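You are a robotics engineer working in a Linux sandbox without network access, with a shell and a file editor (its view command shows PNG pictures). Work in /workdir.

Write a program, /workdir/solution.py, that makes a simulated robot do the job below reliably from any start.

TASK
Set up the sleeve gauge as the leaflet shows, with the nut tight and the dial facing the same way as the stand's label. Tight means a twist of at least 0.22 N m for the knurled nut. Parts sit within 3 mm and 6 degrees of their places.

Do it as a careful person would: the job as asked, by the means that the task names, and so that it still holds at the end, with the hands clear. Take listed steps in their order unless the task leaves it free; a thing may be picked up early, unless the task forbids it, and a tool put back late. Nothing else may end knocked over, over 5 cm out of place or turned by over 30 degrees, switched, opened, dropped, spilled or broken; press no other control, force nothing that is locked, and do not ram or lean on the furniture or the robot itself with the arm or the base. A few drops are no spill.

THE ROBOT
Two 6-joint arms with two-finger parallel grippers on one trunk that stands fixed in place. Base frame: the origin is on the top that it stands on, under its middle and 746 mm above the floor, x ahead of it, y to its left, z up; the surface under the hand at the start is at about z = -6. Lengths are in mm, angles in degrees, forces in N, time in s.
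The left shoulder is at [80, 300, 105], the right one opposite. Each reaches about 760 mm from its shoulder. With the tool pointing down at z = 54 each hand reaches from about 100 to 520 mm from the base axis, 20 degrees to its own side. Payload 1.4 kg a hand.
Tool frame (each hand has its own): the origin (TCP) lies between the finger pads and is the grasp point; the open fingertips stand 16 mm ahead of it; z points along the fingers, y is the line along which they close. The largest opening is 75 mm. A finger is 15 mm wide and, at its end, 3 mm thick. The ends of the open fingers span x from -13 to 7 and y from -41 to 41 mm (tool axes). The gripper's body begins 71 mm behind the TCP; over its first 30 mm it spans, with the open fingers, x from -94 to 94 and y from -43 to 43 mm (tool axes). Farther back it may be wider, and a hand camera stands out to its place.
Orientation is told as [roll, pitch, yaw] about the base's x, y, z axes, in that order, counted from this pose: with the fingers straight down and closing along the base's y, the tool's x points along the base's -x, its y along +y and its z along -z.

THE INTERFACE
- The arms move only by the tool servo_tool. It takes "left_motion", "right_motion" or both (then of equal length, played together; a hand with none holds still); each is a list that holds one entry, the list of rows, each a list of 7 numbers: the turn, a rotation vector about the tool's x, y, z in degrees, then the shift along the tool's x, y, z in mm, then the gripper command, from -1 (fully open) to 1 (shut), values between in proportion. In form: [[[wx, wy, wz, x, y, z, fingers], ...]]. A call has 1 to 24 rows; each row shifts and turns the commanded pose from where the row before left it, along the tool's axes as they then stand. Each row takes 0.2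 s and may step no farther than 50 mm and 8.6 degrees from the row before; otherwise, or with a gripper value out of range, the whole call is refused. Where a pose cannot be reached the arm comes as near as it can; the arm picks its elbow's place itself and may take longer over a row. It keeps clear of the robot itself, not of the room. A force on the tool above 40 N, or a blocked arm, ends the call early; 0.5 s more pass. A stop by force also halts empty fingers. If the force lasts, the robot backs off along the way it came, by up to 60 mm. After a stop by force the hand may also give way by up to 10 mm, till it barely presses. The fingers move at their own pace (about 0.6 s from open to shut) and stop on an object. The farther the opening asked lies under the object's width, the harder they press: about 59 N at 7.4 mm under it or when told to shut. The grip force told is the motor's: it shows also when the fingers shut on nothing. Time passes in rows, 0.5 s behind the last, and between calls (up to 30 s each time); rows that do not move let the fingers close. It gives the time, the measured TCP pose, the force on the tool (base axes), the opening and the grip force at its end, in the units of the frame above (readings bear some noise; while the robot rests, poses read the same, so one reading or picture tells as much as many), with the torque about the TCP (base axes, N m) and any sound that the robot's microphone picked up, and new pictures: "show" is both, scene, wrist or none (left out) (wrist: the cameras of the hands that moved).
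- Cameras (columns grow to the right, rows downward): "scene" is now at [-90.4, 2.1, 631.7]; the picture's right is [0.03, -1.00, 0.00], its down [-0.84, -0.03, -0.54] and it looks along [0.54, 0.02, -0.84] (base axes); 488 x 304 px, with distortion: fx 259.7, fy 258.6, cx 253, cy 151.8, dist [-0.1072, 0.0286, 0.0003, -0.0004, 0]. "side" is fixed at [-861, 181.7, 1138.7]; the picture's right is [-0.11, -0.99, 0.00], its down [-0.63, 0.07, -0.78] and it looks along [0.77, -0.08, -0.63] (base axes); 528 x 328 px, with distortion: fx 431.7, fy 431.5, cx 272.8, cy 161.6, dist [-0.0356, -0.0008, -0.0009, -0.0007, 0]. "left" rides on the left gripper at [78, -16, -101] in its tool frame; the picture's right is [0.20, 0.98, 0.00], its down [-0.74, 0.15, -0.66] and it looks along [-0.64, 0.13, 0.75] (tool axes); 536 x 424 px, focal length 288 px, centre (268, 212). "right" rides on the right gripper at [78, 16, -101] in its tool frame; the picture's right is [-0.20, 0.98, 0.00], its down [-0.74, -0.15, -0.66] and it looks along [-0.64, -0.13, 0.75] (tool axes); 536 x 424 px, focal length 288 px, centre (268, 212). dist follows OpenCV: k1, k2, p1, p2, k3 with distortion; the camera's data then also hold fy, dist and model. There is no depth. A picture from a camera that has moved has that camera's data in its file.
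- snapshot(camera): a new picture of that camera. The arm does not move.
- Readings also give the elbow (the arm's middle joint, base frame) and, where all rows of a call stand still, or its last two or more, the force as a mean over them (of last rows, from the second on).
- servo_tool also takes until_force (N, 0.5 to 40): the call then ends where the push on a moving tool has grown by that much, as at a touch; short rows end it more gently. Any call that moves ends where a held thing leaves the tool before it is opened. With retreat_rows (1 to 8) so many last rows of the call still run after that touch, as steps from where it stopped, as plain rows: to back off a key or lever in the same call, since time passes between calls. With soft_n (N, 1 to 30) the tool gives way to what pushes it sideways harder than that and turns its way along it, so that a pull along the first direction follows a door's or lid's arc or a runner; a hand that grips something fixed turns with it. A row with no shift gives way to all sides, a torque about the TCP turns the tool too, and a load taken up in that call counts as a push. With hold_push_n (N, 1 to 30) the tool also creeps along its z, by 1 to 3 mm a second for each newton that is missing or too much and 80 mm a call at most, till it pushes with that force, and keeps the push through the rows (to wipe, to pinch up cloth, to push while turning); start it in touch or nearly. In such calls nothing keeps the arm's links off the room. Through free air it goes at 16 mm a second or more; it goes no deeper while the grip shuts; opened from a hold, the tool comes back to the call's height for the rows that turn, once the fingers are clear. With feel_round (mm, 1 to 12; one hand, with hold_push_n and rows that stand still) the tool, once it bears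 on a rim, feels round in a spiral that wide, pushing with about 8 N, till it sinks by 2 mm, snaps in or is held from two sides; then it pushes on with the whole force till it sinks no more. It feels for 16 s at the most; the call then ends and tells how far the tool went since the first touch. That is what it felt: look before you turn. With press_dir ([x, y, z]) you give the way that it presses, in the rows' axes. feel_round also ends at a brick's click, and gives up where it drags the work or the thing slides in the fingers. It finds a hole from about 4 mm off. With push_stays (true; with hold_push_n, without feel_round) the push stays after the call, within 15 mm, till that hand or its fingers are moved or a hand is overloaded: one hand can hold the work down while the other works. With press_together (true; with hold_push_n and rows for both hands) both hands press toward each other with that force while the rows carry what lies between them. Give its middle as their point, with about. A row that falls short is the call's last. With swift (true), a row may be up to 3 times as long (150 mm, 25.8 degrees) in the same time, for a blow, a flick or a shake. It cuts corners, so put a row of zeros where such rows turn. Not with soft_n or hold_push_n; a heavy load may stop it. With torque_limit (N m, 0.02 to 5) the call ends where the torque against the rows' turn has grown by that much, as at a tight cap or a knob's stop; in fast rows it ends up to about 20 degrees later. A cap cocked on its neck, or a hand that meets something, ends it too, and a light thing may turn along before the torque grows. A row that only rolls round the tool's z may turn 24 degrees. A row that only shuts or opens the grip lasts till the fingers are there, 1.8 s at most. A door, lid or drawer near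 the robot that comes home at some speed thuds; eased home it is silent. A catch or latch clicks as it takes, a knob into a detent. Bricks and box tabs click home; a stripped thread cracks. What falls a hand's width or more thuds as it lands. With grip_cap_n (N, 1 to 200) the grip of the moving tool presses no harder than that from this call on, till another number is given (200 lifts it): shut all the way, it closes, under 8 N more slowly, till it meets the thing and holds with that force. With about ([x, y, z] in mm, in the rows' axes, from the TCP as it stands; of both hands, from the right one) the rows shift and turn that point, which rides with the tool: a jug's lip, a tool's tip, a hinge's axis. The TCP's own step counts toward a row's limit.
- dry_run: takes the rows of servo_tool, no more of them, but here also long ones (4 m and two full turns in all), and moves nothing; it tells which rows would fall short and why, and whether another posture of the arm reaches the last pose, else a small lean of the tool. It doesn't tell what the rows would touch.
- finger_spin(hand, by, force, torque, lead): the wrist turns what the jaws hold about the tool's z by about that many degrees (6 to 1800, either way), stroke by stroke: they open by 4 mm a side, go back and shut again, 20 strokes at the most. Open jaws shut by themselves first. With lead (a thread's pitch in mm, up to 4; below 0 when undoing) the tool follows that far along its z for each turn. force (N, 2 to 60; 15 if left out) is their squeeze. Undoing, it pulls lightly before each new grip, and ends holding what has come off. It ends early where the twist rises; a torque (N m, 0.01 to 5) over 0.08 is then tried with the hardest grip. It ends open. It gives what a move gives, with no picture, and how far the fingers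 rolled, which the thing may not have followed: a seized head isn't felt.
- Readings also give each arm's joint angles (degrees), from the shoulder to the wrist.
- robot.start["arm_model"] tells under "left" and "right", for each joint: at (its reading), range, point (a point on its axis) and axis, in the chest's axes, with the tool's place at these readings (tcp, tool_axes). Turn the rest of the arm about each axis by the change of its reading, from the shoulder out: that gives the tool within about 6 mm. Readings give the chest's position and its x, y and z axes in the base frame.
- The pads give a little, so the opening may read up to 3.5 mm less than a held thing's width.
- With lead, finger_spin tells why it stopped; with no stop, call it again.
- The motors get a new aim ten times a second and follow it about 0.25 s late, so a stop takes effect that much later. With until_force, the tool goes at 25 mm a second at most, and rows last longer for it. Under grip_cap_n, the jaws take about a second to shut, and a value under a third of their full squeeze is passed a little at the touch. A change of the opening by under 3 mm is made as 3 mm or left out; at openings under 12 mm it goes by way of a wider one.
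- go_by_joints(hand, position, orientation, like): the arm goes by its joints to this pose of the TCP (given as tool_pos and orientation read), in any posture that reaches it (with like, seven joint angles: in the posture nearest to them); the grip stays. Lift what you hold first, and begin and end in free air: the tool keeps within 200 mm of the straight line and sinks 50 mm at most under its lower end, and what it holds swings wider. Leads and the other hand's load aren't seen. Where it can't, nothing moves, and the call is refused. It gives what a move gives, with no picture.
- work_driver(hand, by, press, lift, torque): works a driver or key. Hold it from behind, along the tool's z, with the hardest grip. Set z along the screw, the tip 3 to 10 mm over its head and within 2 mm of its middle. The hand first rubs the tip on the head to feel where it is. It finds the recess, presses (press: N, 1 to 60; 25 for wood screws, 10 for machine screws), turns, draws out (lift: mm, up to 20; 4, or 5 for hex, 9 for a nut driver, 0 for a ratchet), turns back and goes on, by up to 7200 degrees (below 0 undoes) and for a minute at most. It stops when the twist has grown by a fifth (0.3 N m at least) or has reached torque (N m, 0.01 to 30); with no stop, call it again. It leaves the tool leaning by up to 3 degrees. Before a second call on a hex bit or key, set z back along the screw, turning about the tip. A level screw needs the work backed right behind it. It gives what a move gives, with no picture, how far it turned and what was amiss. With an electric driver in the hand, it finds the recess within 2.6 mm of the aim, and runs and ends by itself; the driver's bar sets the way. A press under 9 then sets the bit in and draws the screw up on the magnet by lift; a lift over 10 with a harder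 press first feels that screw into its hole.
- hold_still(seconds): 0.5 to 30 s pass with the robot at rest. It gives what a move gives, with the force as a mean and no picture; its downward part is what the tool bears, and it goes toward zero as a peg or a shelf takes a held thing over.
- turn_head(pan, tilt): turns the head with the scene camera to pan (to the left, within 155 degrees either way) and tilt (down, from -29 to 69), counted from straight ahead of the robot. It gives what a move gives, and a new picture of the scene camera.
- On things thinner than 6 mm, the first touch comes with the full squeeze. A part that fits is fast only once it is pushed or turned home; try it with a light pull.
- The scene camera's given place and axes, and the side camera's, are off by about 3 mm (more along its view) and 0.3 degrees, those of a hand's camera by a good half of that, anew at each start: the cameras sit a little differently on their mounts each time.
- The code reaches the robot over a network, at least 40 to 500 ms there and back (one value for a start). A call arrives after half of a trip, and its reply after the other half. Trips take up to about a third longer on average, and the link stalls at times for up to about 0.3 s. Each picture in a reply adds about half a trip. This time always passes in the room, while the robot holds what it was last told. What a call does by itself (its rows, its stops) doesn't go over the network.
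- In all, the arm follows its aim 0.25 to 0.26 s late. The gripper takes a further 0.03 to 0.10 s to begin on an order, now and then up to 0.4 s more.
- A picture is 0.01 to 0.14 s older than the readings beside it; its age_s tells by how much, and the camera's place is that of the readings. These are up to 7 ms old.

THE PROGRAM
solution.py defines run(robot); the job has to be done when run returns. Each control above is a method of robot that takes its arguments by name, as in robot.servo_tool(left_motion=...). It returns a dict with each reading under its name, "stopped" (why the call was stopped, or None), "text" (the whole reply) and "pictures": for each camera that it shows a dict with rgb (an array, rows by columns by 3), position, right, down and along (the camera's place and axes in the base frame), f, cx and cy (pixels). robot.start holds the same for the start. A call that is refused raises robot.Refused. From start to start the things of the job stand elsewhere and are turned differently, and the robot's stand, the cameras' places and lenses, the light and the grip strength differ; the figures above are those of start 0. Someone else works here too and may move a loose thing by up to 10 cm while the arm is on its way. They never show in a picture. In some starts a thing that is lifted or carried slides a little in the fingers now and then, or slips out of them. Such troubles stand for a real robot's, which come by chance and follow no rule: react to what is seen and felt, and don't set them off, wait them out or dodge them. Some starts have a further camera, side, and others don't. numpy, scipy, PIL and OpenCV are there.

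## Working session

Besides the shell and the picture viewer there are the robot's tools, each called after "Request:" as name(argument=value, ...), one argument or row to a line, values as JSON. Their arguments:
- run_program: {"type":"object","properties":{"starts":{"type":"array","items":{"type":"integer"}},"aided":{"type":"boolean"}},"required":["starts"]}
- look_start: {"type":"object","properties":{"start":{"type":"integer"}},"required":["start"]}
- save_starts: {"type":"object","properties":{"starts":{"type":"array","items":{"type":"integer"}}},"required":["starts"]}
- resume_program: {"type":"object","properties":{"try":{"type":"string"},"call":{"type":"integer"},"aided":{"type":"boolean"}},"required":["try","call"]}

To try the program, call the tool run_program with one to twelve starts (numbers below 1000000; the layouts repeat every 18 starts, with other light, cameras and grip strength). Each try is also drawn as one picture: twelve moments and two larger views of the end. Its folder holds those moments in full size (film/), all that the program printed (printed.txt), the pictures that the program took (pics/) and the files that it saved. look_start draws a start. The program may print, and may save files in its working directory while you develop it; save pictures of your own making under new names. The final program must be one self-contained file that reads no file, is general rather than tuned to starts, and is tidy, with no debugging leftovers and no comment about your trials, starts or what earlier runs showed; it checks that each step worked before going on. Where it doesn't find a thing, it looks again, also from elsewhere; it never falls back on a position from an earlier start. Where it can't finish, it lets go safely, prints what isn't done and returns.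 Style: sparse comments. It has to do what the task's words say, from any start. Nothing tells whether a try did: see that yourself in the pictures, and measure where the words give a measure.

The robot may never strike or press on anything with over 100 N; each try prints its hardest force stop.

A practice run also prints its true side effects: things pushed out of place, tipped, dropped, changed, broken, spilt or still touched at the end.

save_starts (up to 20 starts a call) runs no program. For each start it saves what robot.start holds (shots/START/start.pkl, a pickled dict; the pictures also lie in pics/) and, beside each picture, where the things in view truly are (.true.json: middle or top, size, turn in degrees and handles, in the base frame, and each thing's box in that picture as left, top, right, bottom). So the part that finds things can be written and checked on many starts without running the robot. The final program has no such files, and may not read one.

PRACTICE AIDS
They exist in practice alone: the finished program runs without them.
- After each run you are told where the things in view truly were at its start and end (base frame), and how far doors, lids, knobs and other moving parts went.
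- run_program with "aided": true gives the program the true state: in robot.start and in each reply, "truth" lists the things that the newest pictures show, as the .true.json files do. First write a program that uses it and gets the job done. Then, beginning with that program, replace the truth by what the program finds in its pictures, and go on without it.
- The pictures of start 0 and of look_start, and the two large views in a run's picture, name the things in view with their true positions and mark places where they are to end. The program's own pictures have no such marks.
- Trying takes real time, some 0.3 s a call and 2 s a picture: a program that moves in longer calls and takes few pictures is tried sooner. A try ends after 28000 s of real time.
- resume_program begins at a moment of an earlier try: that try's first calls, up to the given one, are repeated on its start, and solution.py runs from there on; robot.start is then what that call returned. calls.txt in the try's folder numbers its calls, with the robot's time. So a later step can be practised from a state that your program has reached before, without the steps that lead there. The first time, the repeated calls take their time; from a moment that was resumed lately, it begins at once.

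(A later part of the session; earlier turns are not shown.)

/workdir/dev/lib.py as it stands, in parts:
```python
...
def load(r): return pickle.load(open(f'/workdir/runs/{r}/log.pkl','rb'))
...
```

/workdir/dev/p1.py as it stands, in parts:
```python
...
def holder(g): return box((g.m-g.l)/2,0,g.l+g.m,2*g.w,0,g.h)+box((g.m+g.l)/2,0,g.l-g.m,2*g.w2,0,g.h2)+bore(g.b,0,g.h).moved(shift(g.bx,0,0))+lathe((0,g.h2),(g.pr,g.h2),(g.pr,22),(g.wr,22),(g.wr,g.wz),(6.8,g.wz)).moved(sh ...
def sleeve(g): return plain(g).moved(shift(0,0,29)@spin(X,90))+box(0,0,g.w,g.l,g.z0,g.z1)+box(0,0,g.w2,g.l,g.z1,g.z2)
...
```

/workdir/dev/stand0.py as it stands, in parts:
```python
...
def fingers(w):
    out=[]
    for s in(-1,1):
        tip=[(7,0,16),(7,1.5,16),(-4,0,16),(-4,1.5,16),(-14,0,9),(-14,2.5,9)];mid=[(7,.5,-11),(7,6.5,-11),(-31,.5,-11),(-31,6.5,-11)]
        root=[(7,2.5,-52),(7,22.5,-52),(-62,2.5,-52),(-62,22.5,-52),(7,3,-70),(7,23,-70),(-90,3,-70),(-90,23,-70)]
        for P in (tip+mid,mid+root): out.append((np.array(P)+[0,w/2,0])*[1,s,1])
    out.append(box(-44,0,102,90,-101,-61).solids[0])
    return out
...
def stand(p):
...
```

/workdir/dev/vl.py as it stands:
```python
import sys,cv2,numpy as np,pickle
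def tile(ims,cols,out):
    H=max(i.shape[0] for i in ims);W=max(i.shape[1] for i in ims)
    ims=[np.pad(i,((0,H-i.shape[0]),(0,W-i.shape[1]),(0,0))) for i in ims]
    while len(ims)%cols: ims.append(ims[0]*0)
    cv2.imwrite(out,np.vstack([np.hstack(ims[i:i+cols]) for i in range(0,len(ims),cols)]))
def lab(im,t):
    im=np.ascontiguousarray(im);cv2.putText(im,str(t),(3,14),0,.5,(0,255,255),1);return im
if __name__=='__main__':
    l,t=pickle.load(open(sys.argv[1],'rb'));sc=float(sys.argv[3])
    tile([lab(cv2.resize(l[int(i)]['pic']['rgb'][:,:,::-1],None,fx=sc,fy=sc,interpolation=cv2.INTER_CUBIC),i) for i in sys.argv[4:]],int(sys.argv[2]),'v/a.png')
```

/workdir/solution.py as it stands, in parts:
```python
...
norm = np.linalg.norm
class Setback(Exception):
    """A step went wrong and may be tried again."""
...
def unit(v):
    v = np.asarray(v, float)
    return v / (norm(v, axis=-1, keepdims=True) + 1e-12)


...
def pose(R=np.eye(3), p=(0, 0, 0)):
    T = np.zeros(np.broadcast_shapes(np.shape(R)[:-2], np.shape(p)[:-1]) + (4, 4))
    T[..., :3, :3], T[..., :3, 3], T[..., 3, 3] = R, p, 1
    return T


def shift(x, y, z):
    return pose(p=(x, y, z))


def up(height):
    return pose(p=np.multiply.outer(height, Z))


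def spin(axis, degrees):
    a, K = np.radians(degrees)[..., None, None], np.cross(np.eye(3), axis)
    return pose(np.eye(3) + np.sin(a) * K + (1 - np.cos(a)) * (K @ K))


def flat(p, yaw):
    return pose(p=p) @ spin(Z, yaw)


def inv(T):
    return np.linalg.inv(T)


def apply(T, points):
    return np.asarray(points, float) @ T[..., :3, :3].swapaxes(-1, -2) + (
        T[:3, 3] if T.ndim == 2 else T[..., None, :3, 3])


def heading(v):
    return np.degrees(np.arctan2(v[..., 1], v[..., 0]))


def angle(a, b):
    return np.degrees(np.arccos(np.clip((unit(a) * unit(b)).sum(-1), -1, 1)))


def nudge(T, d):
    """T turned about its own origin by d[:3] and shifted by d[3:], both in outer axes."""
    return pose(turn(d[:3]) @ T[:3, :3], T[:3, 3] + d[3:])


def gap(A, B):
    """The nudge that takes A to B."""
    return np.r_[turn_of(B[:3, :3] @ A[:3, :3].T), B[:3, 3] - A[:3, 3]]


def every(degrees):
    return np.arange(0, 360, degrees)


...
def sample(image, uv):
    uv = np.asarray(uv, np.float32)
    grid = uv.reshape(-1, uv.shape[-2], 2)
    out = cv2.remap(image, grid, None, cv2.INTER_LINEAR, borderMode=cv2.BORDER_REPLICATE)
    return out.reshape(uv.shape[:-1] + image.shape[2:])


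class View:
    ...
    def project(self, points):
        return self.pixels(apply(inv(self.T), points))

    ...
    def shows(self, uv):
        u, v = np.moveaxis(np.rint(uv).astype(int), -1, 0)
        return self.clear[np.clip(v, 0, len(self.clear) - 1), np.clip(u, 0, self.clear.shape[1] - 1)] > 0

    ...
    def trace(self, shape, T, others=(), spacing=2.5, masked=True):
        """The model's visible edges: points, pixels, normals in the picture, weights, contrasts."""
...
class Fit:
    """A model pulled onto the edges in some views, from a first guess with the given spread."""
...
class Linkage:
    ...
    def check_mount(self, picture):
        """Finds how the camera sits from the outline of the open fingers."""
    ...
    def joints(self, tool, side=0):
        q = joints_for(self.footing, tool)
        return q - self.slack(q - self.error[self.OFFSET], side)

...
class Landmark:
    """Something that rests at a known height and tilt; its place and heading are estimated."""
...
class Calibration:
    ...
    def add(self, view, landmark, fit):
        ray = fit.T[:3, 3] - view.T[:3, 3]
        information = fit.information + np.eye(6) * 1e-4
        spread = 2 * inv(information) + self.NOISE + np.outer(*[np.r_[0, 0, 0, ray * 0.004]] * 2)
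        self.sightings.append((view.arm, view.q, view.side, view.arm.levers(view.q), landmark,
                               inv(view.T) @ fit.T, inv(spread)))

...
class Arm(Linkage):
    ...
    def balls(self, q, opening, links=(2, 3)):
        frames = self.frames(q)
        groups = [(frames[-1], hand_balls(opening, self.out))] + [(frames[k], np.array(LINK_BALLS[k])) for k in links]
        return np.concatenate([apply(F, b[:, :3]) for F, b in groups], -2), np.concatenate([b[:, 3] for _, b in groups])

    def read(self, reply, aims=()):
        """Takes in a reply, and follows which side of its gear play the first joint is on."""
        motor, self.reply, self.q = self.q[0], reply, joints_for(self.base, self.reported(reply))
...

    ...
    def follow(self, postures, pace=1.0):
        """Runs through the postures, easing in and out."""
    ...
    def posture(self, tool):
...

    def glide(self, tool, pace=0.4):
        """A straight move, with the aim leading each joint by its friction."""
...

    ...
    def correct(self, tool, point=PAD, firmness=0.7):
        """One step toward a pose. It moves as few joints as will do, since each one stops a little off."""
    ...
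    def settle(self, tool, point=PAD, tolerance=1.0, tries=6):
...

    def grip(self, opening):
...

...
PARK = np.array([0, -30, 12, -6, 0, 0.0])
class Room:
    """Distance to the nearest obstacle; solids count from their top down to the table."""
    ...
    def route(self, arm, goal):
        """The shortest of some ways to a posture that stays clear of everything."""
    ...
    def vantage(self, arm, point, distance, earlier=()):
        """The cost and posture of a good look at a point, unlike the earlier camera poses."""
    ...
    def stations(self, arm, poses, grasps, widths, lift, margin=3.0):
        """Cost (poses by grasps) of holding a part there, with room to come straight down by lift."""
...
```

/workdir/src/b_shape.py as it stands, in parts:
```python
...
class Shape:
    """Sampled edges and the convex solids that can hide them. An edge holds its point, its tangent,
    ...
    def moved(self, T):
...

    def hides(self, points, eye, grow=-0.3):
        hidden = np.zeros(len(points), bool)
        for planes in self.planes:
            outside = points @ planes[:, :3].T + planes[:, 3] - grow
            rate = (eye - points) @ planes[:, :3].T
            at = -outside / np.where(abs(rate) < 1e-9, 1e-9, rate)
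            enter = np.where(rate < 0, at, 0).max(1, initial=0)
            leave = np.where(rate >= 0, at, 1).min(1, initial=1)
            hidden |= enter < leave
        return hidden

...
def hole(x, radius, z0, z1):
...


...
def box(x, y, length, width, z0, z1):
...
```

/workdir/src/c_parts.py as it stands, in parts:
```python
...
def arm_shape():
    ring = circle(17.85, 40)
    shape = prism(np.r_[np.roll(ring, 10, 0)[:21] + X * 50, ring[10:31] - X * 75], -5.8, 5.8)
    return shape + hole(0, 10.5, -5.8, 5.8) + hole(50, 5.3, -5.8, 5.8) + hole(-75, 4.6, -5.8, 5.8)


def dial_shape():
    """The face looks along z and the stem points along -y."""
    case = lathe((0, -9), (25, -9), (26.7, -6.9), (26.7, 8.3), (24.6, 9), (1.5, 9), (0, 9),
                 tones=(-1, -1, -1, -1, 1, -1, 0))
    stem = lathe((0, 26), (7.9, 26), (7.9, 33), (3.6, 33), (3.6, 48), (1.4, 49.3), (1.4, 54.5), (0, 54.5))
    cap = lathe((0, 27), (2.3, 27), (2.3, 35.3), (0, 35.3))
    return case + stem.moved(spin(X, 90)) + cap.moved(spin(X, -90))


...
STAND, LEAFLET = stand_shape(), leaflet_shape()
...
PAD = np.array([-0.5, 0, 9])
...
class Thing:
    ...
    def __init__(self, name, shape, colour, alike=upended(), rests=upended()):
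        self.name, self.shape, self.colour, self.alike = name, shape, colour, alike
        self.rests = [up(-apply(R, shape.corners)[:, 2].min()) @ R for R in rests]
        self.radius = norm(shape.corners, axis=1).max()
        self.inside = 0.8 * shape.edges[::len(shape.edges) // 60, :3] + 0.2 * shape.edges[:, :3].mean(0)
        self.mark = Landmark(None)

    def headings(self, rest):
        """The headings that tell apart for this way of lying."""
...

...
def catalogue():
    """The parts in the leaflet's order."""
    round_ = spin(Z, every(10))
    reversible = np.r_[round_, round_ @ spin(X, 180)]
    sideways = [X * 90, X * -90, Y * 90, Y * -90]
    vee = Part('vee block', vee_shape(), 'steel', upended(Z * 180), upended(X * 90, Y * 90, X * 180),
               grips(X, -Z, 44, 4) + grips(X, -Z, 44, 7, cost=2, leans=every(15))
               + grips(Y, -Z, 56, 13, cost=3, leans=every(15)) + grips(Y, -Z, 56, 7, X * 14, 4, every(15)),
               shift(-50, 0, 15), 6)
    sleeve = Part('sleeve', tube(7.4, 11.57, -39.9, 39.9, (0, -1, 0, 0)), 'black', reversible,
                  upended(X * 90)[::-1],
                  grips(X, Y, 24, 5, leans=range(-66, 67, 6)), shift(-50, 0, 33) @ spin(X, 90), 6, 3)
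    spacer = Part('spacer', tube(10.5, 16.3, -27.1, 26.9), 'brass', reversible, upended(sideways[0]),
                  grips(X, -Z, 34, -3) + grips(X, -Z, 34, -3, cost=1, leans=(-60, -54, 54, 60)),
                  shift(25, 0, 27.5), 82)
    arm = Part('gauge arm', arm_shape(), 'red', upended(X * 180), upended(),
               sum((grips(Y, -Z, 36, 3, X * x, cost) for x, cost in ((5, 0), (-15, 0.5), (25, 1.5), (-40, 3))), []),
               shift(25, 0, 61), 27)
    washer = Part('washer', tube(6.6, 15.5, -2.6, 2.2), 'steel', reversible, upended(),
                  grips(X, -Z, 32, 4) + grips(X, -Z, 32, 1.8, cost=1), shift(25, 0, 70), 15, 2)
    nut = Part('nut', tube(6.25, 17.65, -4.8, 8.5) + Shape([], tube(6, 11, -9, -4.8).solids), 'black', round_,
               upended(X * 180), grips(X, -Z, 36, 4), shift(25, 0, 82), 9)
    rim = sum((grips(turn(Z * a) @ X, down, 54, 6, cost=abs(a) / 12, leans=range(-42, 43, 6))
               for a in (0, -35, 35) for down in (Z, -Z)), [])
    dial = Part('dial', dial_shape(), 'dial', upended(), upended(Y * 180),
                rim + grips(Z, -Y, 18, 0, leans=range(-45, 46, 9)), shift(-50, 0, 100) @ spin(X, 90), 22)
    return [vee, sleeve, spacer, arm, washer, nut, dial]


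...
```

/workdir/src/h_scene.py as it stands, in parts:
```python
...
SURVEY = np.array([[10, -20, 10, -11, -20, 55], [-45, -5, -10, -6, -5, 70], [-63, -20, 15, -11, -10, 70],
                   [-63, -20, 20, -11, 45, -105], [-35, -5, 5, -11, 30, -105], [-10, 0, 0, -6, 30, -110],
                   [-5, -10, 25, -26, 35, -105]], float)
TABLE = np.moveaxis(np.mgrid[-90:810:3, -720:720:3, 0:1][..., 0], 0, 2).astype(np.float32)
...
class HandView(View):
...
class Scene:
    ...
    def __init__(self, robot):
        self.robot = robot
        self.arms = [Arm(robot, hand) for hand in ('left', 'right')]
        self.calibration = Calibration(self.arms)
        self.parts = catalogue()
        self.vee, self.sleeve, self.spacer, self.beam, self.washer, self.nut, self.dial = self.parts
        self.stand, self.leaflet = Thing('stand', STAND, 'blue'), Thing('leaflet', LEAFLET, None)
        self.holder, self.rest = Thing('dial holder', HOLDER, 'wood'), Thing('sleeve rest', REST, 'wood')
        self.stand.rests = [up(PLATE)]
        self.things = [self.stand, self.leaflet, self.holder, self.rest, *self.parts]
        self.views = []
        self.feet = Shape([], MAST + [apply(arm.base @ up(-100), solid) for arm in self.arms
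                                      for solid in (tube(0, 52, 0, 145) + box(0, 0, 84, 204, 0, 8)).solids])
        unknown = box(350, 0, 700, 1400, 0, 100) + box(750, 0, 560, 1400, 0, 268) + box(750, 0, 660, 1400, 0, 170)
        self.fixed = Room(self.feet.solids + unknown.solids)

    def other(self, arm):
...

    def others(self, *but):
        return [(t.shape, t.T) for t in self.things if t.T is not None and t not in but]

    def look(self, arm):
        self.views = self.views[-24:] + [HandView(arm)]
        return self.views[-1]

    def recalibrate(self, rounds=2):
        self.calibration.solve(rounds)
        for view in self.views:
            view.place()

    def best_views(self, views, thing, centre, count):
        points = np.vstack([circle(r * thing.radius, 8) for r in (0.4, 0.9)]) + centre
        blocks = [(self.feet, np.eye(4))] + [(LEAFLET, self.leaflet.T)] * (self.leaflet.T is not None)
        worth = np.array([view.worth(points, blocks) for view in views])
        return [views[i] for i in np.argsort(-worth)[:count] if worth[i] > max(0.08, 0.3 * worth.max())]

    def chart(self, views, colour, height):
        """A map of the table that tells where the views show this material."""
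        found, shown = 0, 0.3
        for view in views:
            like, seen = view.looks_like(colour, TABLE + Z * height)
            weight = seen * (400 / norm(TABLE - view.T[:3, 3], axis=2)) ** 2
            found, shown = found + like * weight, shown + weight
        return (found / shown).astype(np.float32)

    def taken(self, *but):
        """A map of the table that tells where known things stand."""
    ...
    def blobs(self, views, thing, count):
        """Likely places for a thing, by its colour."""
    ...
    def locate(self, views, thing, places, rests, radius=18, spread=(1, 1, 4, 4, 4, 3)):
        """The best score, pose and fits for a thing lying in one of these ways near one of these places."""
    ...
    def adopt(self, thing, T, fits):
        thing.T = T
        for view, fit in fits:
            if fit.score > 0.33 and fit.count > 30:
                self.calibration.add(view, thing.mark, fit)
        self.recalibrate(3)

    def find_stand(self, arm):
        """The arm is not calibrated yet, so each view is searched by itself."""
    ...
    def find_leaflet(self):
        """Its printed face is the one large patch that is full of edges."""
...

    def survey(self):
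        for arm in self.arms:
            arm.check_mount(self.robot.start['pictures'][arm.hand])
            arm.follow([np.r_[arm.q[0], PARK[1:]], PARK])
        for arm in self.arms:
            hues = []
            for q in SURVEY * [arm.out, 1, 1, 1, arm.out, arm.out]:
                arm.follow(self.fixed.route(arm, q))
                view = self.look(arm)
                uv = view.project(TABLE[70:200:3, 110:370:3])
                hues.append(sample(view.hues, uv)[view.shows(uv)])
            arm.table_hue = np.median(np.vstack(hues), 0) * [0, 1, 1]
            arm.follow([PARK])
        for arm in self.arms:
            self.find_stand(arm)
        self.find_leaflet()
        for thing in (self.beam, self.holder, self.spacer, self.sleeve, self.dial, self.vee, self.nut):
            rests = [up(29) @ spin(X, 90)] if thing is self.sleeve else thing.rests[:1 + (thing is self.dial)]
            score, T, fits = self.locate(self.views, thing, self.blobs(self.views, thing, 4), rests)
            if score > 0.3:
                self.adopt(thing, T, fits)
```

```bash
cd /workdir && df -h . | tail -1; ls runs/011_start0 runs/011_start0/pics runs/011_start0/film | tr '\n' ' '; head -c 900 runs/011_start0/calls.txt; python - <<'E'
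import pickle,cv2,glob,numpy as np
log,start,sc=pickle.load(open('/workdir/runs/011_start0/log.pkl','rb'))
f=sorted(glob.glob('/workdir/runs/011_start0/pics/*left.png'))
print([ (x[-13:],abs(cv2.imread(x)[:,:,::-1].astype(int)-log[0]['pic']['rgb']).max()) for x in f[:3]])
print(log[0]['pic'].keys())
E
```

```text
/dev/vda        252G  2.0G   80G   3% /
runs/011_start0: calls.txt film film.png log.pkl pics printed.txt solution.py  runs/011_start0/film: 00_0s.png 01_5s.png 02_12s.png 03_26s.png 04_32s.png 05_37s.png 06_43s.png 07_51s.png 08_58s.png 09_68s.png 10_68s.png 11_68s.png  runs/011_start0/pics: 000_left.json 000_left.png 000_right.json 000_right.png 000_scene.json 000_scene.png 000_side.json 000_side.png 005_left.json 005_left.png 008_left.json 008_left.png 010_left.json 010_left.png 014_left.json 014_left.png 017_left.json 017_left.png 019_left.json 019_left.png 021_left.json 021_left.png 026_right.json 026_right.png 029_right.json 029_right.png 031_right.json 031_right.png 035_right.json 035_right.png 038_right.json 038_right.png 040_right.json 040_right.png 042_right.json 042_right.png 046_scene.json 046_scene.png 1 2.8 s servo_tool
2 5.5 s servo_tool
3 8.7 s servo_tool
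4 9.4 s servo_tool
5 12.1 s servo_tool
6 12.8 s servo_tool
7 14.4 s servo_tool
8 15.2 s servo_tool
9 19.4 s servo_tool
10 23.6 s servo_tool
11 24.4 s servo_tool
12 26.2 s servo_tool
13 27.0 s servo_tool
14 28.6 s servo_tool
15 29.4 s servo_tool
16 31.0 s servo_tool
17 31.8 s servo_tool
18 36.8 s servo_tool
19 40.0 s servo_tool
20 40.8 s servo_tool
21 43.4 s servo_tool
22 44.1 s servo_tool
23 45.8 s servo_tool
24 46.5 s servo_tool
25 50.8 s servo_tool
26 54.9 s servo_tool
27 55.7 s servo_tool
28 57.5 s servo_tool
29 58.3 s servo_tool
30 59.9 s servo_tool
31 60.7 s servo_tool
32 62.4 s servo_tool
33 63.1 s servo_tool
34 68.2 s servo_tool
35 68.2 s snapshot
[('/000_left.png', np.int64(208)), ('/005_left.png', np.int64(0)), ('/008_left.png', np.int64(207))]
dict_keys(['position', 'right', 'down', 'along', 'f', 'cx', 'cy', 'age_s', 'rgb'])
```

```bash
cd /workdir && python - <<'E'
s=open('src/h_scene.py').read()
a=s.index('    def survey')
s=s[:a]+'''    def sweep(self):
        """Pictures of the whole table."""
        views = []
        for arm in self.arms:
            self.move(self.other(arm), PARK)
            for q in SURVEY * [arm.out, 1, 1, 1, arm.out, arm.out]:
                self.move(arm, q)
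                views.append(self.look(arm))
            uvs = [(view, view.project(TABLE[70:200:3, 110:370:3])) for view in views[-len(SURVEY):]]
            arm.table_hue = np.median(np.vstack([sample(v.hues, uv)[v.shows(uv)] for v, uv in uvs]), 0) * [0, 1, 1]
        return views

    def survey(self):
        for arm in self.arms:
            arm.check_mount(self.robot.start['pictures'][arm.hand])
            arm.follow([np.r_[arm.q[0], PARK[1:]], PARK])
        views = self.sweep()
        for arm in self.arms:
            self.find_stand(arm)
        self.find_leaflet()
        if self.stand.T is None:
            raise Setback('the stand is not in sight')
        self.bare = self.chart(views, 'table', 0) > 0.3
        for thing in (self.beam, self.holder, self.spacer, self.sleeve, self.dial, self.vee, self.nut):
            score, T, fits = self.locate(views, thing, self.blobs(views, thing, 4), thing.rests[:2])
            if score > 0.3:
                self.adopt(thing, T, fits)
        solids = self.feet.solids + STAND.moved(self.stand.T).solids
        if self.leaflet.T is not None:
            solids += (LEAFLET + box(0, 336, 1600, 400, 0, 600)).moved(self.leaflet.T).solids
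        self.fixed = Room(solids)
        for arm in self.arms[::-1]:
            for view in self.inspect(apply(self.stand.T, Z * 20), 230, 3, [arm]):
                self.sight(view, self.stand, 3)

    def sight(self, view, thing, doubt=1.0):
        """Measures a thing afresh where it is expected; gives its pose as this view has it."""
        spread = np.array([0.3, 0.3, 3, 4, 4, 1.2] if thing.level else [3, 3, 3, 3, 3, 3]) * doubt
        fit = Fit([view], thing.shape, thing.T, spread, self.others(thing), 10)
        note('    sight', thing.name, f'{fit.score:.2f} n{fit.count}', gap(thing.T, fit.T))
        if fit.score < 0.25 or fit.count < 25:
            return None
        if thing.level:
            local = inv(view.T) @ fit.T
            self.calibration.add(view, thing.mark, fit)
            self.recalibrate()
            return view.T @ local
        thing.T = fit.T
        return fit.T

    def leads(self, part):
        """Places where a part may be: where it was last, then what ever wider looks suggest."""
        if part is self.washer and part.T is None and self.holder.T is not None:
            part.T = self.holder.T @ shift(40, 0, 25)
        if part.T is not None:
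            last = part.T[:3, 3]
            yield last, not part.level
            views = self.inspect(last, 360, 2)
            score, T, _ = self.locate(views, part, self.blobs(views, part, 6), part.rests)
            if score > 0.2:
                yield T[:3, 3], False
        views = self.sweep()
        places = self.blobs(views, part, 8)
        score, T, _ = self.locate(views, part, places, part.rests)
        if score > 0.2:
            yield T[:3, 3], False
        for place in places[:4]:
            yield place + Z * 20, True

    def find(self, part):
        """Makes sure of a part's pose by a close look from two sides."""
        for place, askew in self.leads(part):
            views = self.inspect(place, 210, 2)
            score, T, fits = self.locate(views, part, [place * [1, 1, 0]], part.rests, 24)
            if score > 0.36:
                return self.adopt(part, T, fits)
        raise Setback(f'the {part.name} is not in sight')
'''
s=s.replace('''    def others(self, *but):
        return [(t.shape, t.T) for t in self.things if t.T is not None and t not in but]
''','''    def others(self, *but):
        poses = {thing: thing.T for thing in self.things} | {a.load: a.tool @ a.hold for a in self.arms if a.load}
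        return [(thing.shape, T) for thing, T in poses.items() if T is not None and thing not in but]

    def room(self, arm, *but):
        """What one arm has to keep clear of while the other one is parked."""
        loose = self.others(self.leaflet, self.stand, arm.load, *but)
        return Room([apply(T, solid) for shape, T in loose for solid in shape.solids],
                    self.other(arm).balls(PARK, 75, (1, 2, 3)), self.fixed)

    def move(self, arm, q):
        if abs(q - arm.aim).max() > 0.01:
            arm.follow(self.room(arm).route(arm, q))

    def inspect(self, point, distance, count, arms=None):
        """Pictures of a point from different sides."""
        views, rooms = [], {arm: self.room(arm) for arm in arms or self.arms}
        for _ in range(count):
            options = [(*room.vantage(arm, point, distance, [v.T for v in views]), arm) for arm, room in rooms.items()]
            _, q, arm = min(options, key=lambda option: option[0] + np.allclose(option[2].aim, PARK))
            if q is not None:
                self.move(self.other(arm), PARK)
                arm.opening = 75.0
                self.move(arm, q)
                views.append(self.look(arm))
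        return views
''')
s=s.replace('''        thing.T = T
        for view, fit in fits:
            if fit.score > 0.33 and fit.count > 30:
                self.calibration.add(view, thing.mark, fit)
        self.recalibrate(3)
''','''        thing.T, thing.level = T, True
        for view, fit in fits:
            if fit.score > 0.33 and fit.count > 30:
                self.calibration.add(view, thing.mark, fit)
        self.recalibrate(3)
        if thing is self.sleeve and abs(T[2, 3] - thing.rests[0][2, 3]) < 1:
            self.rest.T = flat(thing.T[:3, 3] * [1, 1, 0], heading(thing.T[:3, 2]) + 90)
''')
s=s.replace("self.views = self.views[-24:] + [HandView(arm)]","self.views = self.views[-15:] + [HandView(arm)]")
s=s.replace("        self.views = []\n","        self.views, self.bare = [], None\n")
open('src/h_scene.py','w').write(s)

s=open('src/c_parts.py').read()
s=s.replace("        self.mark = Landmark(None)\n","        self.mark, self.level = Landmark(None), True\n")
s=s.replace("    return [vee, sleeve, spacer, arm, washer, nut, dial]","""    sleeve.rests.insert(0, up(29) @ spin(X, 90))
    washer.rests.insert(0, up(25))
    return [vee, sleeve, spacer, arm, washer, nut, dial]""")
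s=s.replace("return shape + hole(0, 10.5, -5.8, 5.8) + hole(50, 5.3, -5.8, 5.8) + hole(-75, 4.6, -5.8, 5.8)",
 "return shape + (hole(0, 10.5, -5.8, 5.8) + hole(50, 5.3, -5.8, 5.8) + hole(-75, 4.6, -5.8, 5.8)).stressed()")
s=s.replace("return case + stem.moved(spin(X, 90)) + cap.moved(spin(X, -90))","return case + (stem.moved(spin(X, 90)) + cap.moved(spin(X, -90))).stressed()")
open('src/c_parts.py','w').write(s)
s=open('src/b_shape.py').read()
s=s.replace('''    def hides(''','''    def stressed(self):
        return Shape(self.edges * np.r_[np.ones(12), 2, 2, 1, 1], self.solids)

    def hides(''')
open('src/b_shape.py','w').write(s)
E
cat > src/i_job.py <<'E'


# ---------------------------------------------------------------- handling

HOVER = 55


class Site:
    """A place for a part: `seat` in the frame of the thing `base`, or on the table if there is none.
    The part meets it `entry` above the seat, and is let go `drop` above it."""

    def __init__(self, base, seat, entry=0.0, drop=0.0, cost=0.0):
        self.base, self.seat, self.entry, self.drop, self.cost = base, seat, entry, drop, cost
        self.lift = entry + 14 if base else 30

    @property
    def T(self):
        return self.base.T @ self.seat if self.base else self.seat


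class Handling(Scene):
    """Taking parts and putting them down."""

    def spots(self, part):
        """Free places on the table where a part can be laid down and taken anew."""
        free = cv2.distanceTransform((self.bare & ~self.taken(part)).astype(np.uint8), cv2.DIST_L2, 5) * 3
        reach = np.sort([norm(TABLE[..., :2] - arm.base[:2, 3], axis=2) for arm in self.arms], 0)
        merit = np.minimum(free - part.radius - 15, 40) * (reach[0] > 220) * (reach[0] < 470) / (1 + reach[1] / 200)
        found = []
        while merit.max() > 0 and len(found) < 8:
            found.append(TABLE.reshape(-1, 3)[merit.argmax()].astype(float))
            merit *= norm(TABLE - found[-1], axis=2) > 100
        return found

    def stopovers(self, part):
        rests = [rest for rest in part.rests if apply(rest, part.shape.corners)[:, 2].min() < 0.1]
        sites = [Site(None, flat(spot, yaw) @ rest, cost=2.0 * (k > 0)) for spot in self.spots(part)
                 for k, rest in enumerate(rests) for yaw in part.headings(rest) if yaw % 30 == 0]
        if part is self.dial:
            holes = [(self.holder, shift(-35, 0, 63)), (self.stand, part.seat @ spin(X, -90))]
            sites += [Site(base, at @ spin(Z, yaw) @ spin(X, 90), part.entry, cost=3.0)
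                      for base, at in holes if base.T is not None for yaw in every(10)]
        return sites

    def plan(self, part, goal):
        """The next carry on the cheapest way to the goal: arm, grasp, site, and how the part is
        counted among its like poses at either end."""
        rooms = [self.room(arm, part) for arm in self.arms]
        here = Site(None, part.T, cost=np.inf)
        here.lift = HOVER
        sites, table = [], []
        for more in (lambda: [here, goal], lambda: self.stopovers(part)):
            for site in more():
                sites.append(site)
                table.append([room.stations(arm, up(site.drop) @ site.T @ part.alike, part.grasps, part.widths, site.lift)
                              for arm, room in zip(self.arms, rooms)])
            costs, extra = np.min(table, 2), np.array([site.cost for site in sites])
            ahead = np.where(np.arange(len(sites)) == 1, 0, np.inf)
            for _ in range(4):
                onward = costs + (ahead + extra)[:, None, None]
                total = costs + onward.min(0) + part.costs + 4
                ahead = np.minimum(ahead, total.min((1, 2)))
            if ahead[0] < 15:
                break
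        if not np.isfinite(ahead[0]):
            raise Setback(f'the {part.name} cannot be taken where it lies')
        a, g = np.unravel_index(total[0].argmin(), total[0].shape)
        n = onward[:, a, g].argmin()
        note(f'  plan {part.name} {self.arms[a].hand} grasp {g} site {n} cost {ahead[0]:.1f} pick {costs[0, a, g]:.1f} put {costs[n, a, g]:.1f}')
        return self.arms[a], g, sites[n], *(part.alike[table[k][a][:, g].argmin()] for k in (0, n))

    def take(self, arm, part, g, like):
        grasp, width = like @ part.grasps[g], part.widths[g]
        self.move(self.other(arm), PARK)
        arm.opening = 75.0
        self.move(arm, arm.posture(up(HOVER) @ part.T @ grasp))
        for height in (HOVER / 2, 3):
            T = self.sight(self.look(arm), part)
            if T is None:
                raise Setback(f'the {part.name} has been moved')
            arm.opening = min(width + 16, 75.0)
            arm.glide(up(height) @ T @ grasp)
        arm.settle(T @ grasp)
        held = inv(T @ like) @ arm.tool @ pose(p=PAD)
        meant = part.grasps[g] @ pose(p=PAD)
        note('  grasp miss', gap(T @ grasp, arm.tool), 'tilt', angle(arm.tool[:3, 2], -Z).round())
        arm.grip(0)
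        note('  width', arm.width)
        if abs(arm.width + 1 - width) > 4:
            arm.grip(width + 16)
            raise Setback(f'the fingers did not close on the {part.name}')
        # Closing fingers square the part up and centre it between them.
        across = meant[:3, 1]
        held = nudge(held, np.r_[np.degrees(np.cross(held[:3, 1], across)), across * ((meant - held)[:3, 3] @ across)])
        arm.load, arm.hold, part.T = part, pose(p=PAD) @ inv(held), None
        arm.glide(up(HOVER - 5) @ arm.tool)

    def check_hold(self, arm, view):
        """Measures how the part sits in the fingers."""
        tool, part = arm.tool, arm.load
        axes = np.kron(np.eye(2), tool[:3, :3])
        tight, loose = (Fit([view], part.shape, tool @ arm.hold, axes * np.square(spread) @ axes.T, self.others(part), reach)
                        for spread, reach in (([0.15, 0.3, 0.15, 0.15, 0.1, 0.15], 6), ([1, 6, 1, 4, 0.5, 4], 16)))
        note('    hold', f'{tight.score:.2f} n{tight.count}', gap(arm.hold, inv(tool) @ tight.T), f'{loose.score:.2f}', gap(arm.hold, inv(tool) @ loose.T))
        fit = loose if loose.score > tight.score + 0.08 else tight
        arm.hold = inv(tool) @ fit.T

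    def line_up(self, arm, site, like):
        """Brings the held part just above its site; gives the tool's pose for the seat and the part's foot."""
        for height in (site.entry + 7, site.entry + 3):
            view = self.look(arm)
            self.check_hold(arm, view)
            base = self.sight(view, site.base) if site.base else None
            T = (site.T if base is None else base @ site.seat) @ like
            tool = T @ inv(arm.hold)
            foot = apply(inv(tool), np.r_[T[:2, 3], apply(T, arm.load.shape.corners)[:, 2].min()])
            note('    off', gap(up(height) @ T, arm.tool @ arm.hold))
            arm.settle(up(height) @ tool, foot, 0.6)
        return tool, foot

    def lower(self, arm, tool, foot, bottom):
        """Lowers the held part step by step; gives the height at which it stopped."""
        def height():
            return (apply(arm.tool, foot) - apply(tool, foot))[2]
        level = height()
        while height() > bottom + 0.7 and level > height() - 6:
            level = min(level - (2.5 if level > bottom + 2 else 1.5), height() - 1)
            arm.correct(up(level) @ tool, foot)
            note(f'      level {level:.1f}', apply(arm.tool, foot) - apply(tool, foot), gap(tool, arm.tool)[:3], np.array(arm.reply[arm.hand + '_force']))
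        return height()

    def put(self, arm, site, like):
        part = arm.load
        self.move(arm, arm.posture(up(site.lift) @ site.T @ like @ inv(arm.hold)))
        for _ in range(3):
            tool, foot = self.line_up(arm, site, like)
            if self.lower(arm, tool, foot, site.drop) < site.drop + 3:
                return
            arm.glide(up(site.entry + 7) @ tool)
        raise Setback(f'the {part.name} does not go in')

    def release(self, arm):
        part, tool = arm.load, arm.tool
        part.T, arm.load = tool @ arm.hold, None
        arm.grip(arm.width + 14)
        self.withdraw(arm)

    def withdraw(self, arm):
        """Takes the hand straight up, or back along its fingers, as far as it reaches."""
        tool = arm.tool
        for length, back in itertools.product((45, 30, 15), (0, 0.5, 2)):
            goal = pose(p=length * unit(Z - back * tool[:3, 2])) @ tool
            if arm.room(arm.joints(goal)) > 0.5:
                return arm.glide(goal)
E
cat > dev/x_log.py <<'E'
import pickle,time,traceback
np.set_printoptions(precision=1,suppress=True,linewidth=200)
_N=open('notes.txt','w');_LOG=[];_FITS={};_pics=[0]
def note(*a): print(f'[{len(_LOG)}/{_pics[0]}]',*a,file=_N,flush=True)
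class _Rec:
    def __init__(s,r): s.r=r;s.start=r.start;s.Refused=r.Refused
    def __getattr__(s,n):
        def f(**k):
            rep=getattr(s.r,n)(**k);c=dict(rep)
            if rep.get('pictures'): _pics[0]+=1;c['pictures']={h:{a:b for a,b in p.items() if a!='rgb'} for h,p in rep['pictures'].items()}
            _LOG.append((n,k,c))
            if rep.get('stopped'): note('STOP',rep['stopped'])
            return rep
        return f
_fi=Fit.__init__
def _init(s,views,shape,guess,spread,others=(),*a,**k):
    _fi(s,views,shape,guess,spread,others,*a,**k)
    for v in views:
        if hasattr(v,'n'):
            d=_FITS.setdefault(v.n,{})
            if s.score>d.get(id(shape),(0,))[0]: d[id(shape)]=(s.score,v.trace(shape,s.T,others)[1].astype(np.float32))
Fit.__init__=_init
_hv=HandView.__init__
def _hinit(s,arm): _hv(s,arm);s.n=_pics[0]
HandView.__init__=_hinit
_main=globals().get('run')
def run(robot):
    t=time.process_time()
    try: (globals().get('trial') or _main)(_Rec(robot))
    except Exception: note(traceback.format_exc());print(traceback.format_exc()[-300:])
    note('cpu',round(time.process_time()-t))
    pickle.dump((_LOG,robot.start,_FITS),open('log.pkl','wb'))
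E
cat > dev/x_t1.py <<'E'
def trial(robot):
    s=Handling(robot);s.survey()
    for p in s.parts[:5]:
        note('==',p.name);s.find(p);goal=Site(s.stand,p.seat,p.entry,p.drop)
        arm,g,site,a,b=s.plan(p,goal)
        s.take(arm,p,g,a);s.put(arm,site,b);s.release(arm);p.T=site.T@b
E
cat > dev/pv.py <<'E'
"pv.py run cols scale [crop x0,y0,x1,y1] n...  -> v/a.png with fit overlays"
import sys,glob,cv2,pickle,numpy as np
sys.path[:0]=['/workdir/dev']
from vl import tile,lab
r=glob.glob(f'/workdir/runs/{sys.argv[1]}')[0];cols=int(sys.argv[2]);sc=float(sys.argv[3])
F=pickle.load(open(r+'/log.pkl','rb'))[2];P=[f for f in sorted(glob.glob(r+'/pics/*.png'),key=lambda f:int(f.split('/')[-1].split('_')[0])) if '/000_' not in f]
ims=[];c=(0,0,536,424);ov=True
for a in sys.argv[4:]:
    if a=='raw': ov=not ov;continue
    if ',' in a: c=tuple(map(int,a.split(',')));continue
    im=cv2.resize(cv2.imread(P[int(a)-1])[c[1]:c[3],c[0]:c[2]],None,fx=sc,fy=sc,interpolation=cv2.INTER_CUBIC if sc>1 else cv2.INTER_AREA)
    for k,(s,uv) in enumerate(F.get(int(a),{}).values() if ov else []):
        for u in ((uv-c[:2]+.5)*sc-.5).round().astype(int):
            if 0<=u[0]<im.shape[1] and 0<=u[1]<im.shape[0]: im[u[1],u[0]]=[(0,255,0),(255,0,255),(0,255,255),(255,255,0)][k%4]
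    ims.append(lab(im,a))
tile(ims,cols,'/workdir/v/a.png')
E
echo 'cat /workdir/src/*.py /workdir/dev/x_log.py ${1:+/workdir/dev/$1.py} > /workdir/solution.py' > dev/b; chmod +x dev/b; dev/b x_t1; python -c "import sys;print(sys.version)"; python -m pyflakes solution.py 2>&1 | head
```

```text
3.13.15 (main, Aug  5 2026, 12:25:43) [GCC 15.3.0]
python3.13: No module named pyflakes
```

Request:
run_program(
  starts=[1],
  aided=true,
)

```text
start 1: the program ran to its end; ended at 427 s after 221 calls; force stops 0; side effects: none; picture: runs/012_start1/film.png
truly, at the start (base frame, mm): vee block middle [151.0, -7.0, 6.0], turned 123.0 degrees; test sleeve middle [260.0, 383.0, 20.0], turned -95.0 degrees; brass spacer middle [280.0, 213.0, 19.0], turned -66.0 degrees; gauge arm middle [144.0, -155.0, -3.0], turned 109.0 degrees; thick washer middle [355.0, -251.0, 16.0], turned -95.0 degrees; dial gauge middle [426.0, 20.0, 0.0], turned 89.0 degrees; knurled nut middle [432.0, 141.0, 0.0], turned 36.0 degrees; dial holder middle [358.0, -211.0, 6.0], turned -95.0 degrees; sleeve rest middle [260.0, 383.0, 2.0], turned -95.0 degrees; leaflet middle [622.0, 92.0, 124.0], turned -89.0 degrees
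truly, at the end (base frame, mm): vee block middle [249.0, 115.0, 28.0], turned -81.0 degrees; test sleeve middle [247.0, 114.0, 46.0], turned -81.0 degrees; brass spacer middle [261.0, 41.0, 41.0], turned -83.0 degrees; gauge arm middle [264.0, -437.0, -3.0], turned 60.0 degrees; thick washer middle [261.0, 40.0, 83.0], turned -92.0 degrees; dial gauge middle [426.0, 20.0, 0.0], turned 89.0 degrees; knurled nut middle [432.0, 141.0, 0.0], turned 36.0 degrees; sleeve rest middle [260.0, 383.0, 2.0], turned -95.0 degrees; dial holder middle [358.0, -211.0, 6.0], turned -96.0 degrees; leaflet middle [622.0, 92.0, 124.0], turned -89.0 degrees
```

```bash
cd /workdir && grep -v -E "match" runs/012_start1/notes.txt | sed 's/  */ /g' | cut -c1-130
```

```text
[33/14] leaflet 18.179884883016346 0.434870001141648 [ 0. -0. 2. -15.2 -1.2 0. ]
[41/17] sight stand 0.61 n753 [ 0.4 0.5 0.1 -1.2 1.5 2.9]
[41/17] sight stand 0.68 n655 [-0.1 0.5 -0.2 -0.7 -0.7 1.9]
[41/17] sight stand 0.65 n785 [-0.4 0.2 0.1 -0.5 -0.8 0.3]
[50/20] sight stand 0.64 n691 [ 0.2 0.2 0. 0.3 -1.7 1.4]
[50/20] sight stand 0.60 n782 [ 0.1 0.1 -0.1 -0.1 -0.5 1.3]
[50/20] sight stand 0.61 n768 [ 0.2 0. -0. 0.5 0.1 2. ]
[50/20] == vee block
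[55/22] plan vee block left grasp 9 site 1 cost 4.6 pick 0.2 put 0.5
[58/23] sight vee block 0.56 n274 [-0. 0.1 -0.3 0.1 0.5 0.5]
[60/24] sight vee block 0.54 n289 [-0.1 0.1 -0.3 -0.1 -0.6 -0.2]
[62/24] grasp miss [ 0.2 -0.2 0.1 0.1 0.1 -0.1] tilt 6.0
[63/24] width 43.8
[67/25] hold 0.63 n247 [ 0. 0.2 -0.1 0.6 0.1 0.2] 0.64 [ 0.1 0.5 -0.2 0.9 0.1 -0. ]
[67/25] sight stand 0.57 n634 [ 0.1 0.4 0. -1.3 -0.1 1.8]
[67/25] off [-0.4 -1.3 -0.6 4.7 0.9 3.3]
[74/26] hold 0.64 n247 [ 0. 0.1 -0.1 0.1 0. -0.1] 0.64 [-0. 0.3 -0.1 0.2 -0. -0.3]
[74/26] sight stand 0.56 n654 [ 0. 0.3 0.2 -0.9 0.1 1.9]
[74/26] off [ 0.1 -0.4 -0.1 1.2 0.7 3. ]
[81/26] level 6.4 [0.4 0.5 2.2] [0.6 0.8 0. ] [-0.8 0.4 -4.1]
[82/26] level 1.2 [ 0.2 0.5 -0.1] [0.8 1.1 0. ] [-1.1 1. -1.3]
[84/26] == sleeve
[88/28] plan sleeve left grasp 11 site 1 cost 5.1 pick 0.3 put 0.8
[90/29] sight sleeve 0.77 n165 [-0. -0.3 0.3 2. 0.4 -2.8]
[92/30] sight sleeve 0.75 n182 [-0. -0.3 -0. 1.4 0.2 -2.5]
[94/30] grasp miss [-0.1 0.5 0.1 0.3 0.4 0.2] tilt 0.0
[95/30] width 23.3
[98/31] hold 0.65 n132 [ 0. -0.2 0. 0.1 0.2 -0.1] 0.66 [ 0. 0.1 -0.1 0.4 0.2 -0.8]
[98/31] sight stand 0.56 n684 [-0. -0. -0. 0.4 -0.8 1.2]
[98/31] off [ 0.1 0.2 0. -3.7 4. 5.8]
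[102/32] hold 0.62 n133 [ 0. -0.1 -0. 0. 0.1 -0. ] 0.62 [ 0.1 -0. -0.1 0.1 0.1 -0.2]
[102/32] sight stand 0.56 n670 [-0.1 0. 0. -0.2 -0.8 1.3]
[102/32] off [-0.1 0. -0. 0.4 0.1 3.3]
[107/32] level 6.6 [-0. 0.1 6.3] [0.6 1.1 0.1] [ 0.1 0.5 -0.7]
[108/32] level 4.1 [-1.4 1.1 2.6] [0.3 0.6 0.4] [ 2. -0.7 -1.7]
[110/32] == spacer
[114/34] plan spacer left grasp 6 site 1 cost 5.0 pick 0.2 put 0.8
[116/35] sight spacer 0.70 n164 [ 0. -0.2 0.4 0.9 0.7 -0.7]
[118/36] sight spacer 0.70 n185 [ 0. -0. 0.3 0.3 0.3 -1.1]
[120/36] grasp miss [ 0. 0.4 -0.1 -0.4 -0.5 0.6] tilt 12.0
[121/36] width 33.2
[124/37] hold 0.51 n138 [-0. 0.2 0. -0.7 0. -0.6] 0.62 [-0.2 0.5 -0. -0.8 -0. -1.5]
[124/37] sight stand 0.63 n270 [0. 0.2 0.2 0.9 0. 1.8]
[124/37] off [ 1.2 0.8 -0.2 -5. 3.7 3.3]
[131/38] hold 0.64 n138 [ 0.1 -0. -0. 0. -0.1 0. ] 0.65 [ 0.1 -0. -0.1 0. -0.1 0. ]
[131/38] sight stand 0.65 n292 [0. 0.2 0.1 0.7 0.2 1.6]
[131/38] off [ 1. 0.2 -0.2 0.1 -0.8 3.3]
[136/38] level 82.0 [-0.3 0.5 79. ] [ 0.9 -0.1 0.2] [ 1.1 -1.7 -2.4]
[137/38] level 78.0 [ 0.1 -0.3 77.1] [ 0.9 -0.1 0.2] [ 1.9 -1.5 -0.2]
[138/38] level 75.5 [-0.2 0.2 74.8] [1.3 0.2 0.2] [-0.8 2.1 -2.8]
[139/38] level 73.0 [-2.1 2.6 67.5] [1.5 0.4 0.2] [ 1.5 -2.8 -1.7]
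[140/38] level 66.5 [-0.2 0.7 63. ] [1.5 0.3 0.2] [-1. -0.2 -3.1]
[141/38] level 62.0 [-1.2 0.6 56.9] [ 0.8 0.1 -0.2] [ 2. -1.2 -1.4]
[142/38] level 55.9 [-0.8 0.8 53.2] [1.3 0.3 0.1] [ 0.5 -0.1 -1.7]
[143/38] level 52.2 [-0.5 0.8 50.9] [1.4 0.4 0. ] [ 0.4 -0.6 -0.3]
[144/38] level 49.7 [-0.8 1. 44.7] [1. 0.1 0.2] [ 1.6 -2.8 -2.4]
[145/38] level 43.7 [-1. 1. 41.4] [1.2 0.3 0.3] [ 0.4 0.4 -2.4]
[146/38] level 40.4 [-0.4 0.9 38.8] [ 1.5 0.4 -0.1] [-0.3 1.2 -2. ]
[147/38] level 37.8 [-1. 1.4 33. ] [1. 0.1 0.3] [ 2.2 -2.1 -1.9]
[148/38] level 32.0 [-1.2 1.3 29.4] [1.1 0.2 0.4] [ 0.3 -0.8 -1.7]
[149/38] level 28.4 [-0.3 1.2 27.3] [1.3 0.2 0.2] [ 0.1 0.1 -1.6]
[150/38] level 25.9 [-1.3 0.9 24. ] [ 1.6 0.8 -0.1] [-0.5 0.9 -2.4]
[151/38] level 23.0 [-0.6 1.3 17.9] [ 0.7 -0.1 -0. ] [ 3. -2.4 -1.7]
[152/38] level 16.9 [-0.5 1.5 15.3] [ 1. -0. 0.3] [ 1.1 -0.1 -1.2]
[153/38] level 14.3 [-1.4 0.6 12.6] [1.2 0.4 0. ] [ 0.8 -1.1 -1. ]
[154/38] level 11.6 [-1. 1.4 8.4] [ 1.8 0.6 -0.1] [-1.7 1.3 -3.4]
[155/38] level 7.4 [-1.1 0.8 2.1] [ 0.8 -0. 0.2] [ 1.3 -1.7 -1.6]
[156/38] level 1.1 [-0.6 1.1 0.2] [ 0.9 -0.1 -0.1] [0. 0.2 0.7]
[158/38] == gauge arm
[163/40] plan gauge arm right grasp 8 site 4 cost 10.5 pick 0.6 put 0.6
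[167/41] sight gauge arm 0.81 n224 [-0.2 -0.1 0.1 0.1 0.5 0.6]
[169/42] sight gauge arm 0.76 n235 [-0.1 -0.2 0. 0.2 -0.2 -0. ]
[172/42] grasp miss [ 0.6 -0.1 -0. 0. 0.5 1.1] tilt 1.0
[173/42] width 35.6
[176/43] hold 0.74 n178 [ 0.1 -0.3 0.4 0.2 0.3 0.1] 0.75 [ 0.4 -0.3 0.4 0.3 0.4 0. ]
[176/43] off [ 0.4 0.5 -0.5 -5.4 3.8 20.9]
[180/44] hold 0.74 n179 [ 0. 0.1 0. -0. 0.1 -0. ] 0.74 [ 0.4 0.2 0. -0.1 0. 0. ]
[180/44] off [-0.4 -0.6 -0.1 -0. 0.2 4.2]
[184/44] level 0.2 [-0.7 0.2 0.7] [-0.1 0.4 -0.4] [-0.4 1.2 3.3]
[185/44] level -1.3 [-0.7 0.3 0.7] [-0. 0.6 -0.3] [-2.9 1.5 4.7]
[186/44] level -2.8 [-0.4 0.1 0.7] [ 0. 0.7 -0.3] [-3.8 2.4 6.7]
[187/44] level -4.3 [-0.4 -0. 0.7] [-0. 0.6 -0.2] [-0.2 1. 8.2]
[188/44] level -5.8 [-0.6 -0.2 0.1] [-0.4 -0.1 0. ] [ 1. 3. 11.7]
[190/44] == washer
[195/46] plan washer right grasp 6 site 1 cost 4.8 pick 0.3 put 0.5
[198/47] sight washer 0.64 n113 [ 0.1 -0. -0.2 -0.6 -0. 0.8]
[200/48] sight washer 0.61 n116 [ 0.1 -0. 0.1 -0.3 -0.6 0.3]
[202/48] grasp miss [-0.2 0.2 0.1 -0.3 0.2 -0.5] tilt 12.0
[203/48] width 30.2
[206/49] hold 0.55 n89 [ 0. -0. -0. -0.4 0. -0.3] 0.58 [ 0.2 2.7 -0.1 1.2 0.5 -3.2]
[206/49] sight stand 0.64 n468 [-0.1 0.1 -0.1 0.7 0.3 1.6]
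[206/49] off [ 0.8 -0.4 0.2 -0.3 0. 8.4]
[208/50] hold 0.60 n88 [ 0. -0.1 -0. -0.1 0. -0. ] 0.60 [ 0.2 2.5 -0. 1.6 0.4 -2.8]
[208/50] sight stand 0.66 n473 [-0.1 0.1 -0.1 0.5 0.2 1.1]
[208/50] off [-0.4 0.2 0.2 -0.3 0. 4.3]
[215/50] level 15.0 [ 0.6 0.4 16.5] [-0.7 0.1 -0. ] [-0.1 0.8 0.7]
[216/50] level 12.5 [-0.5 -0.1 10.6] [-0.4 0.2 0.1] [1.7 2.7 0.1]
[217/50] level 9.6 [ 0.3 -0.3 7. ] [-0.7 0.1 0. ] [-1.2 -1.3 -1. ]
[218/50] level 6.0 [-0.5 0.1 5. ] [-0.8 0.5 0. ] [-0.7 -2. -0.2]
[219/50] level 3.5 [ 0.6 -0.6 2.1] [-1.4 0.4 -0. ] [-1.7 -2.1 -1.3]
[221/50] cpu 27
```

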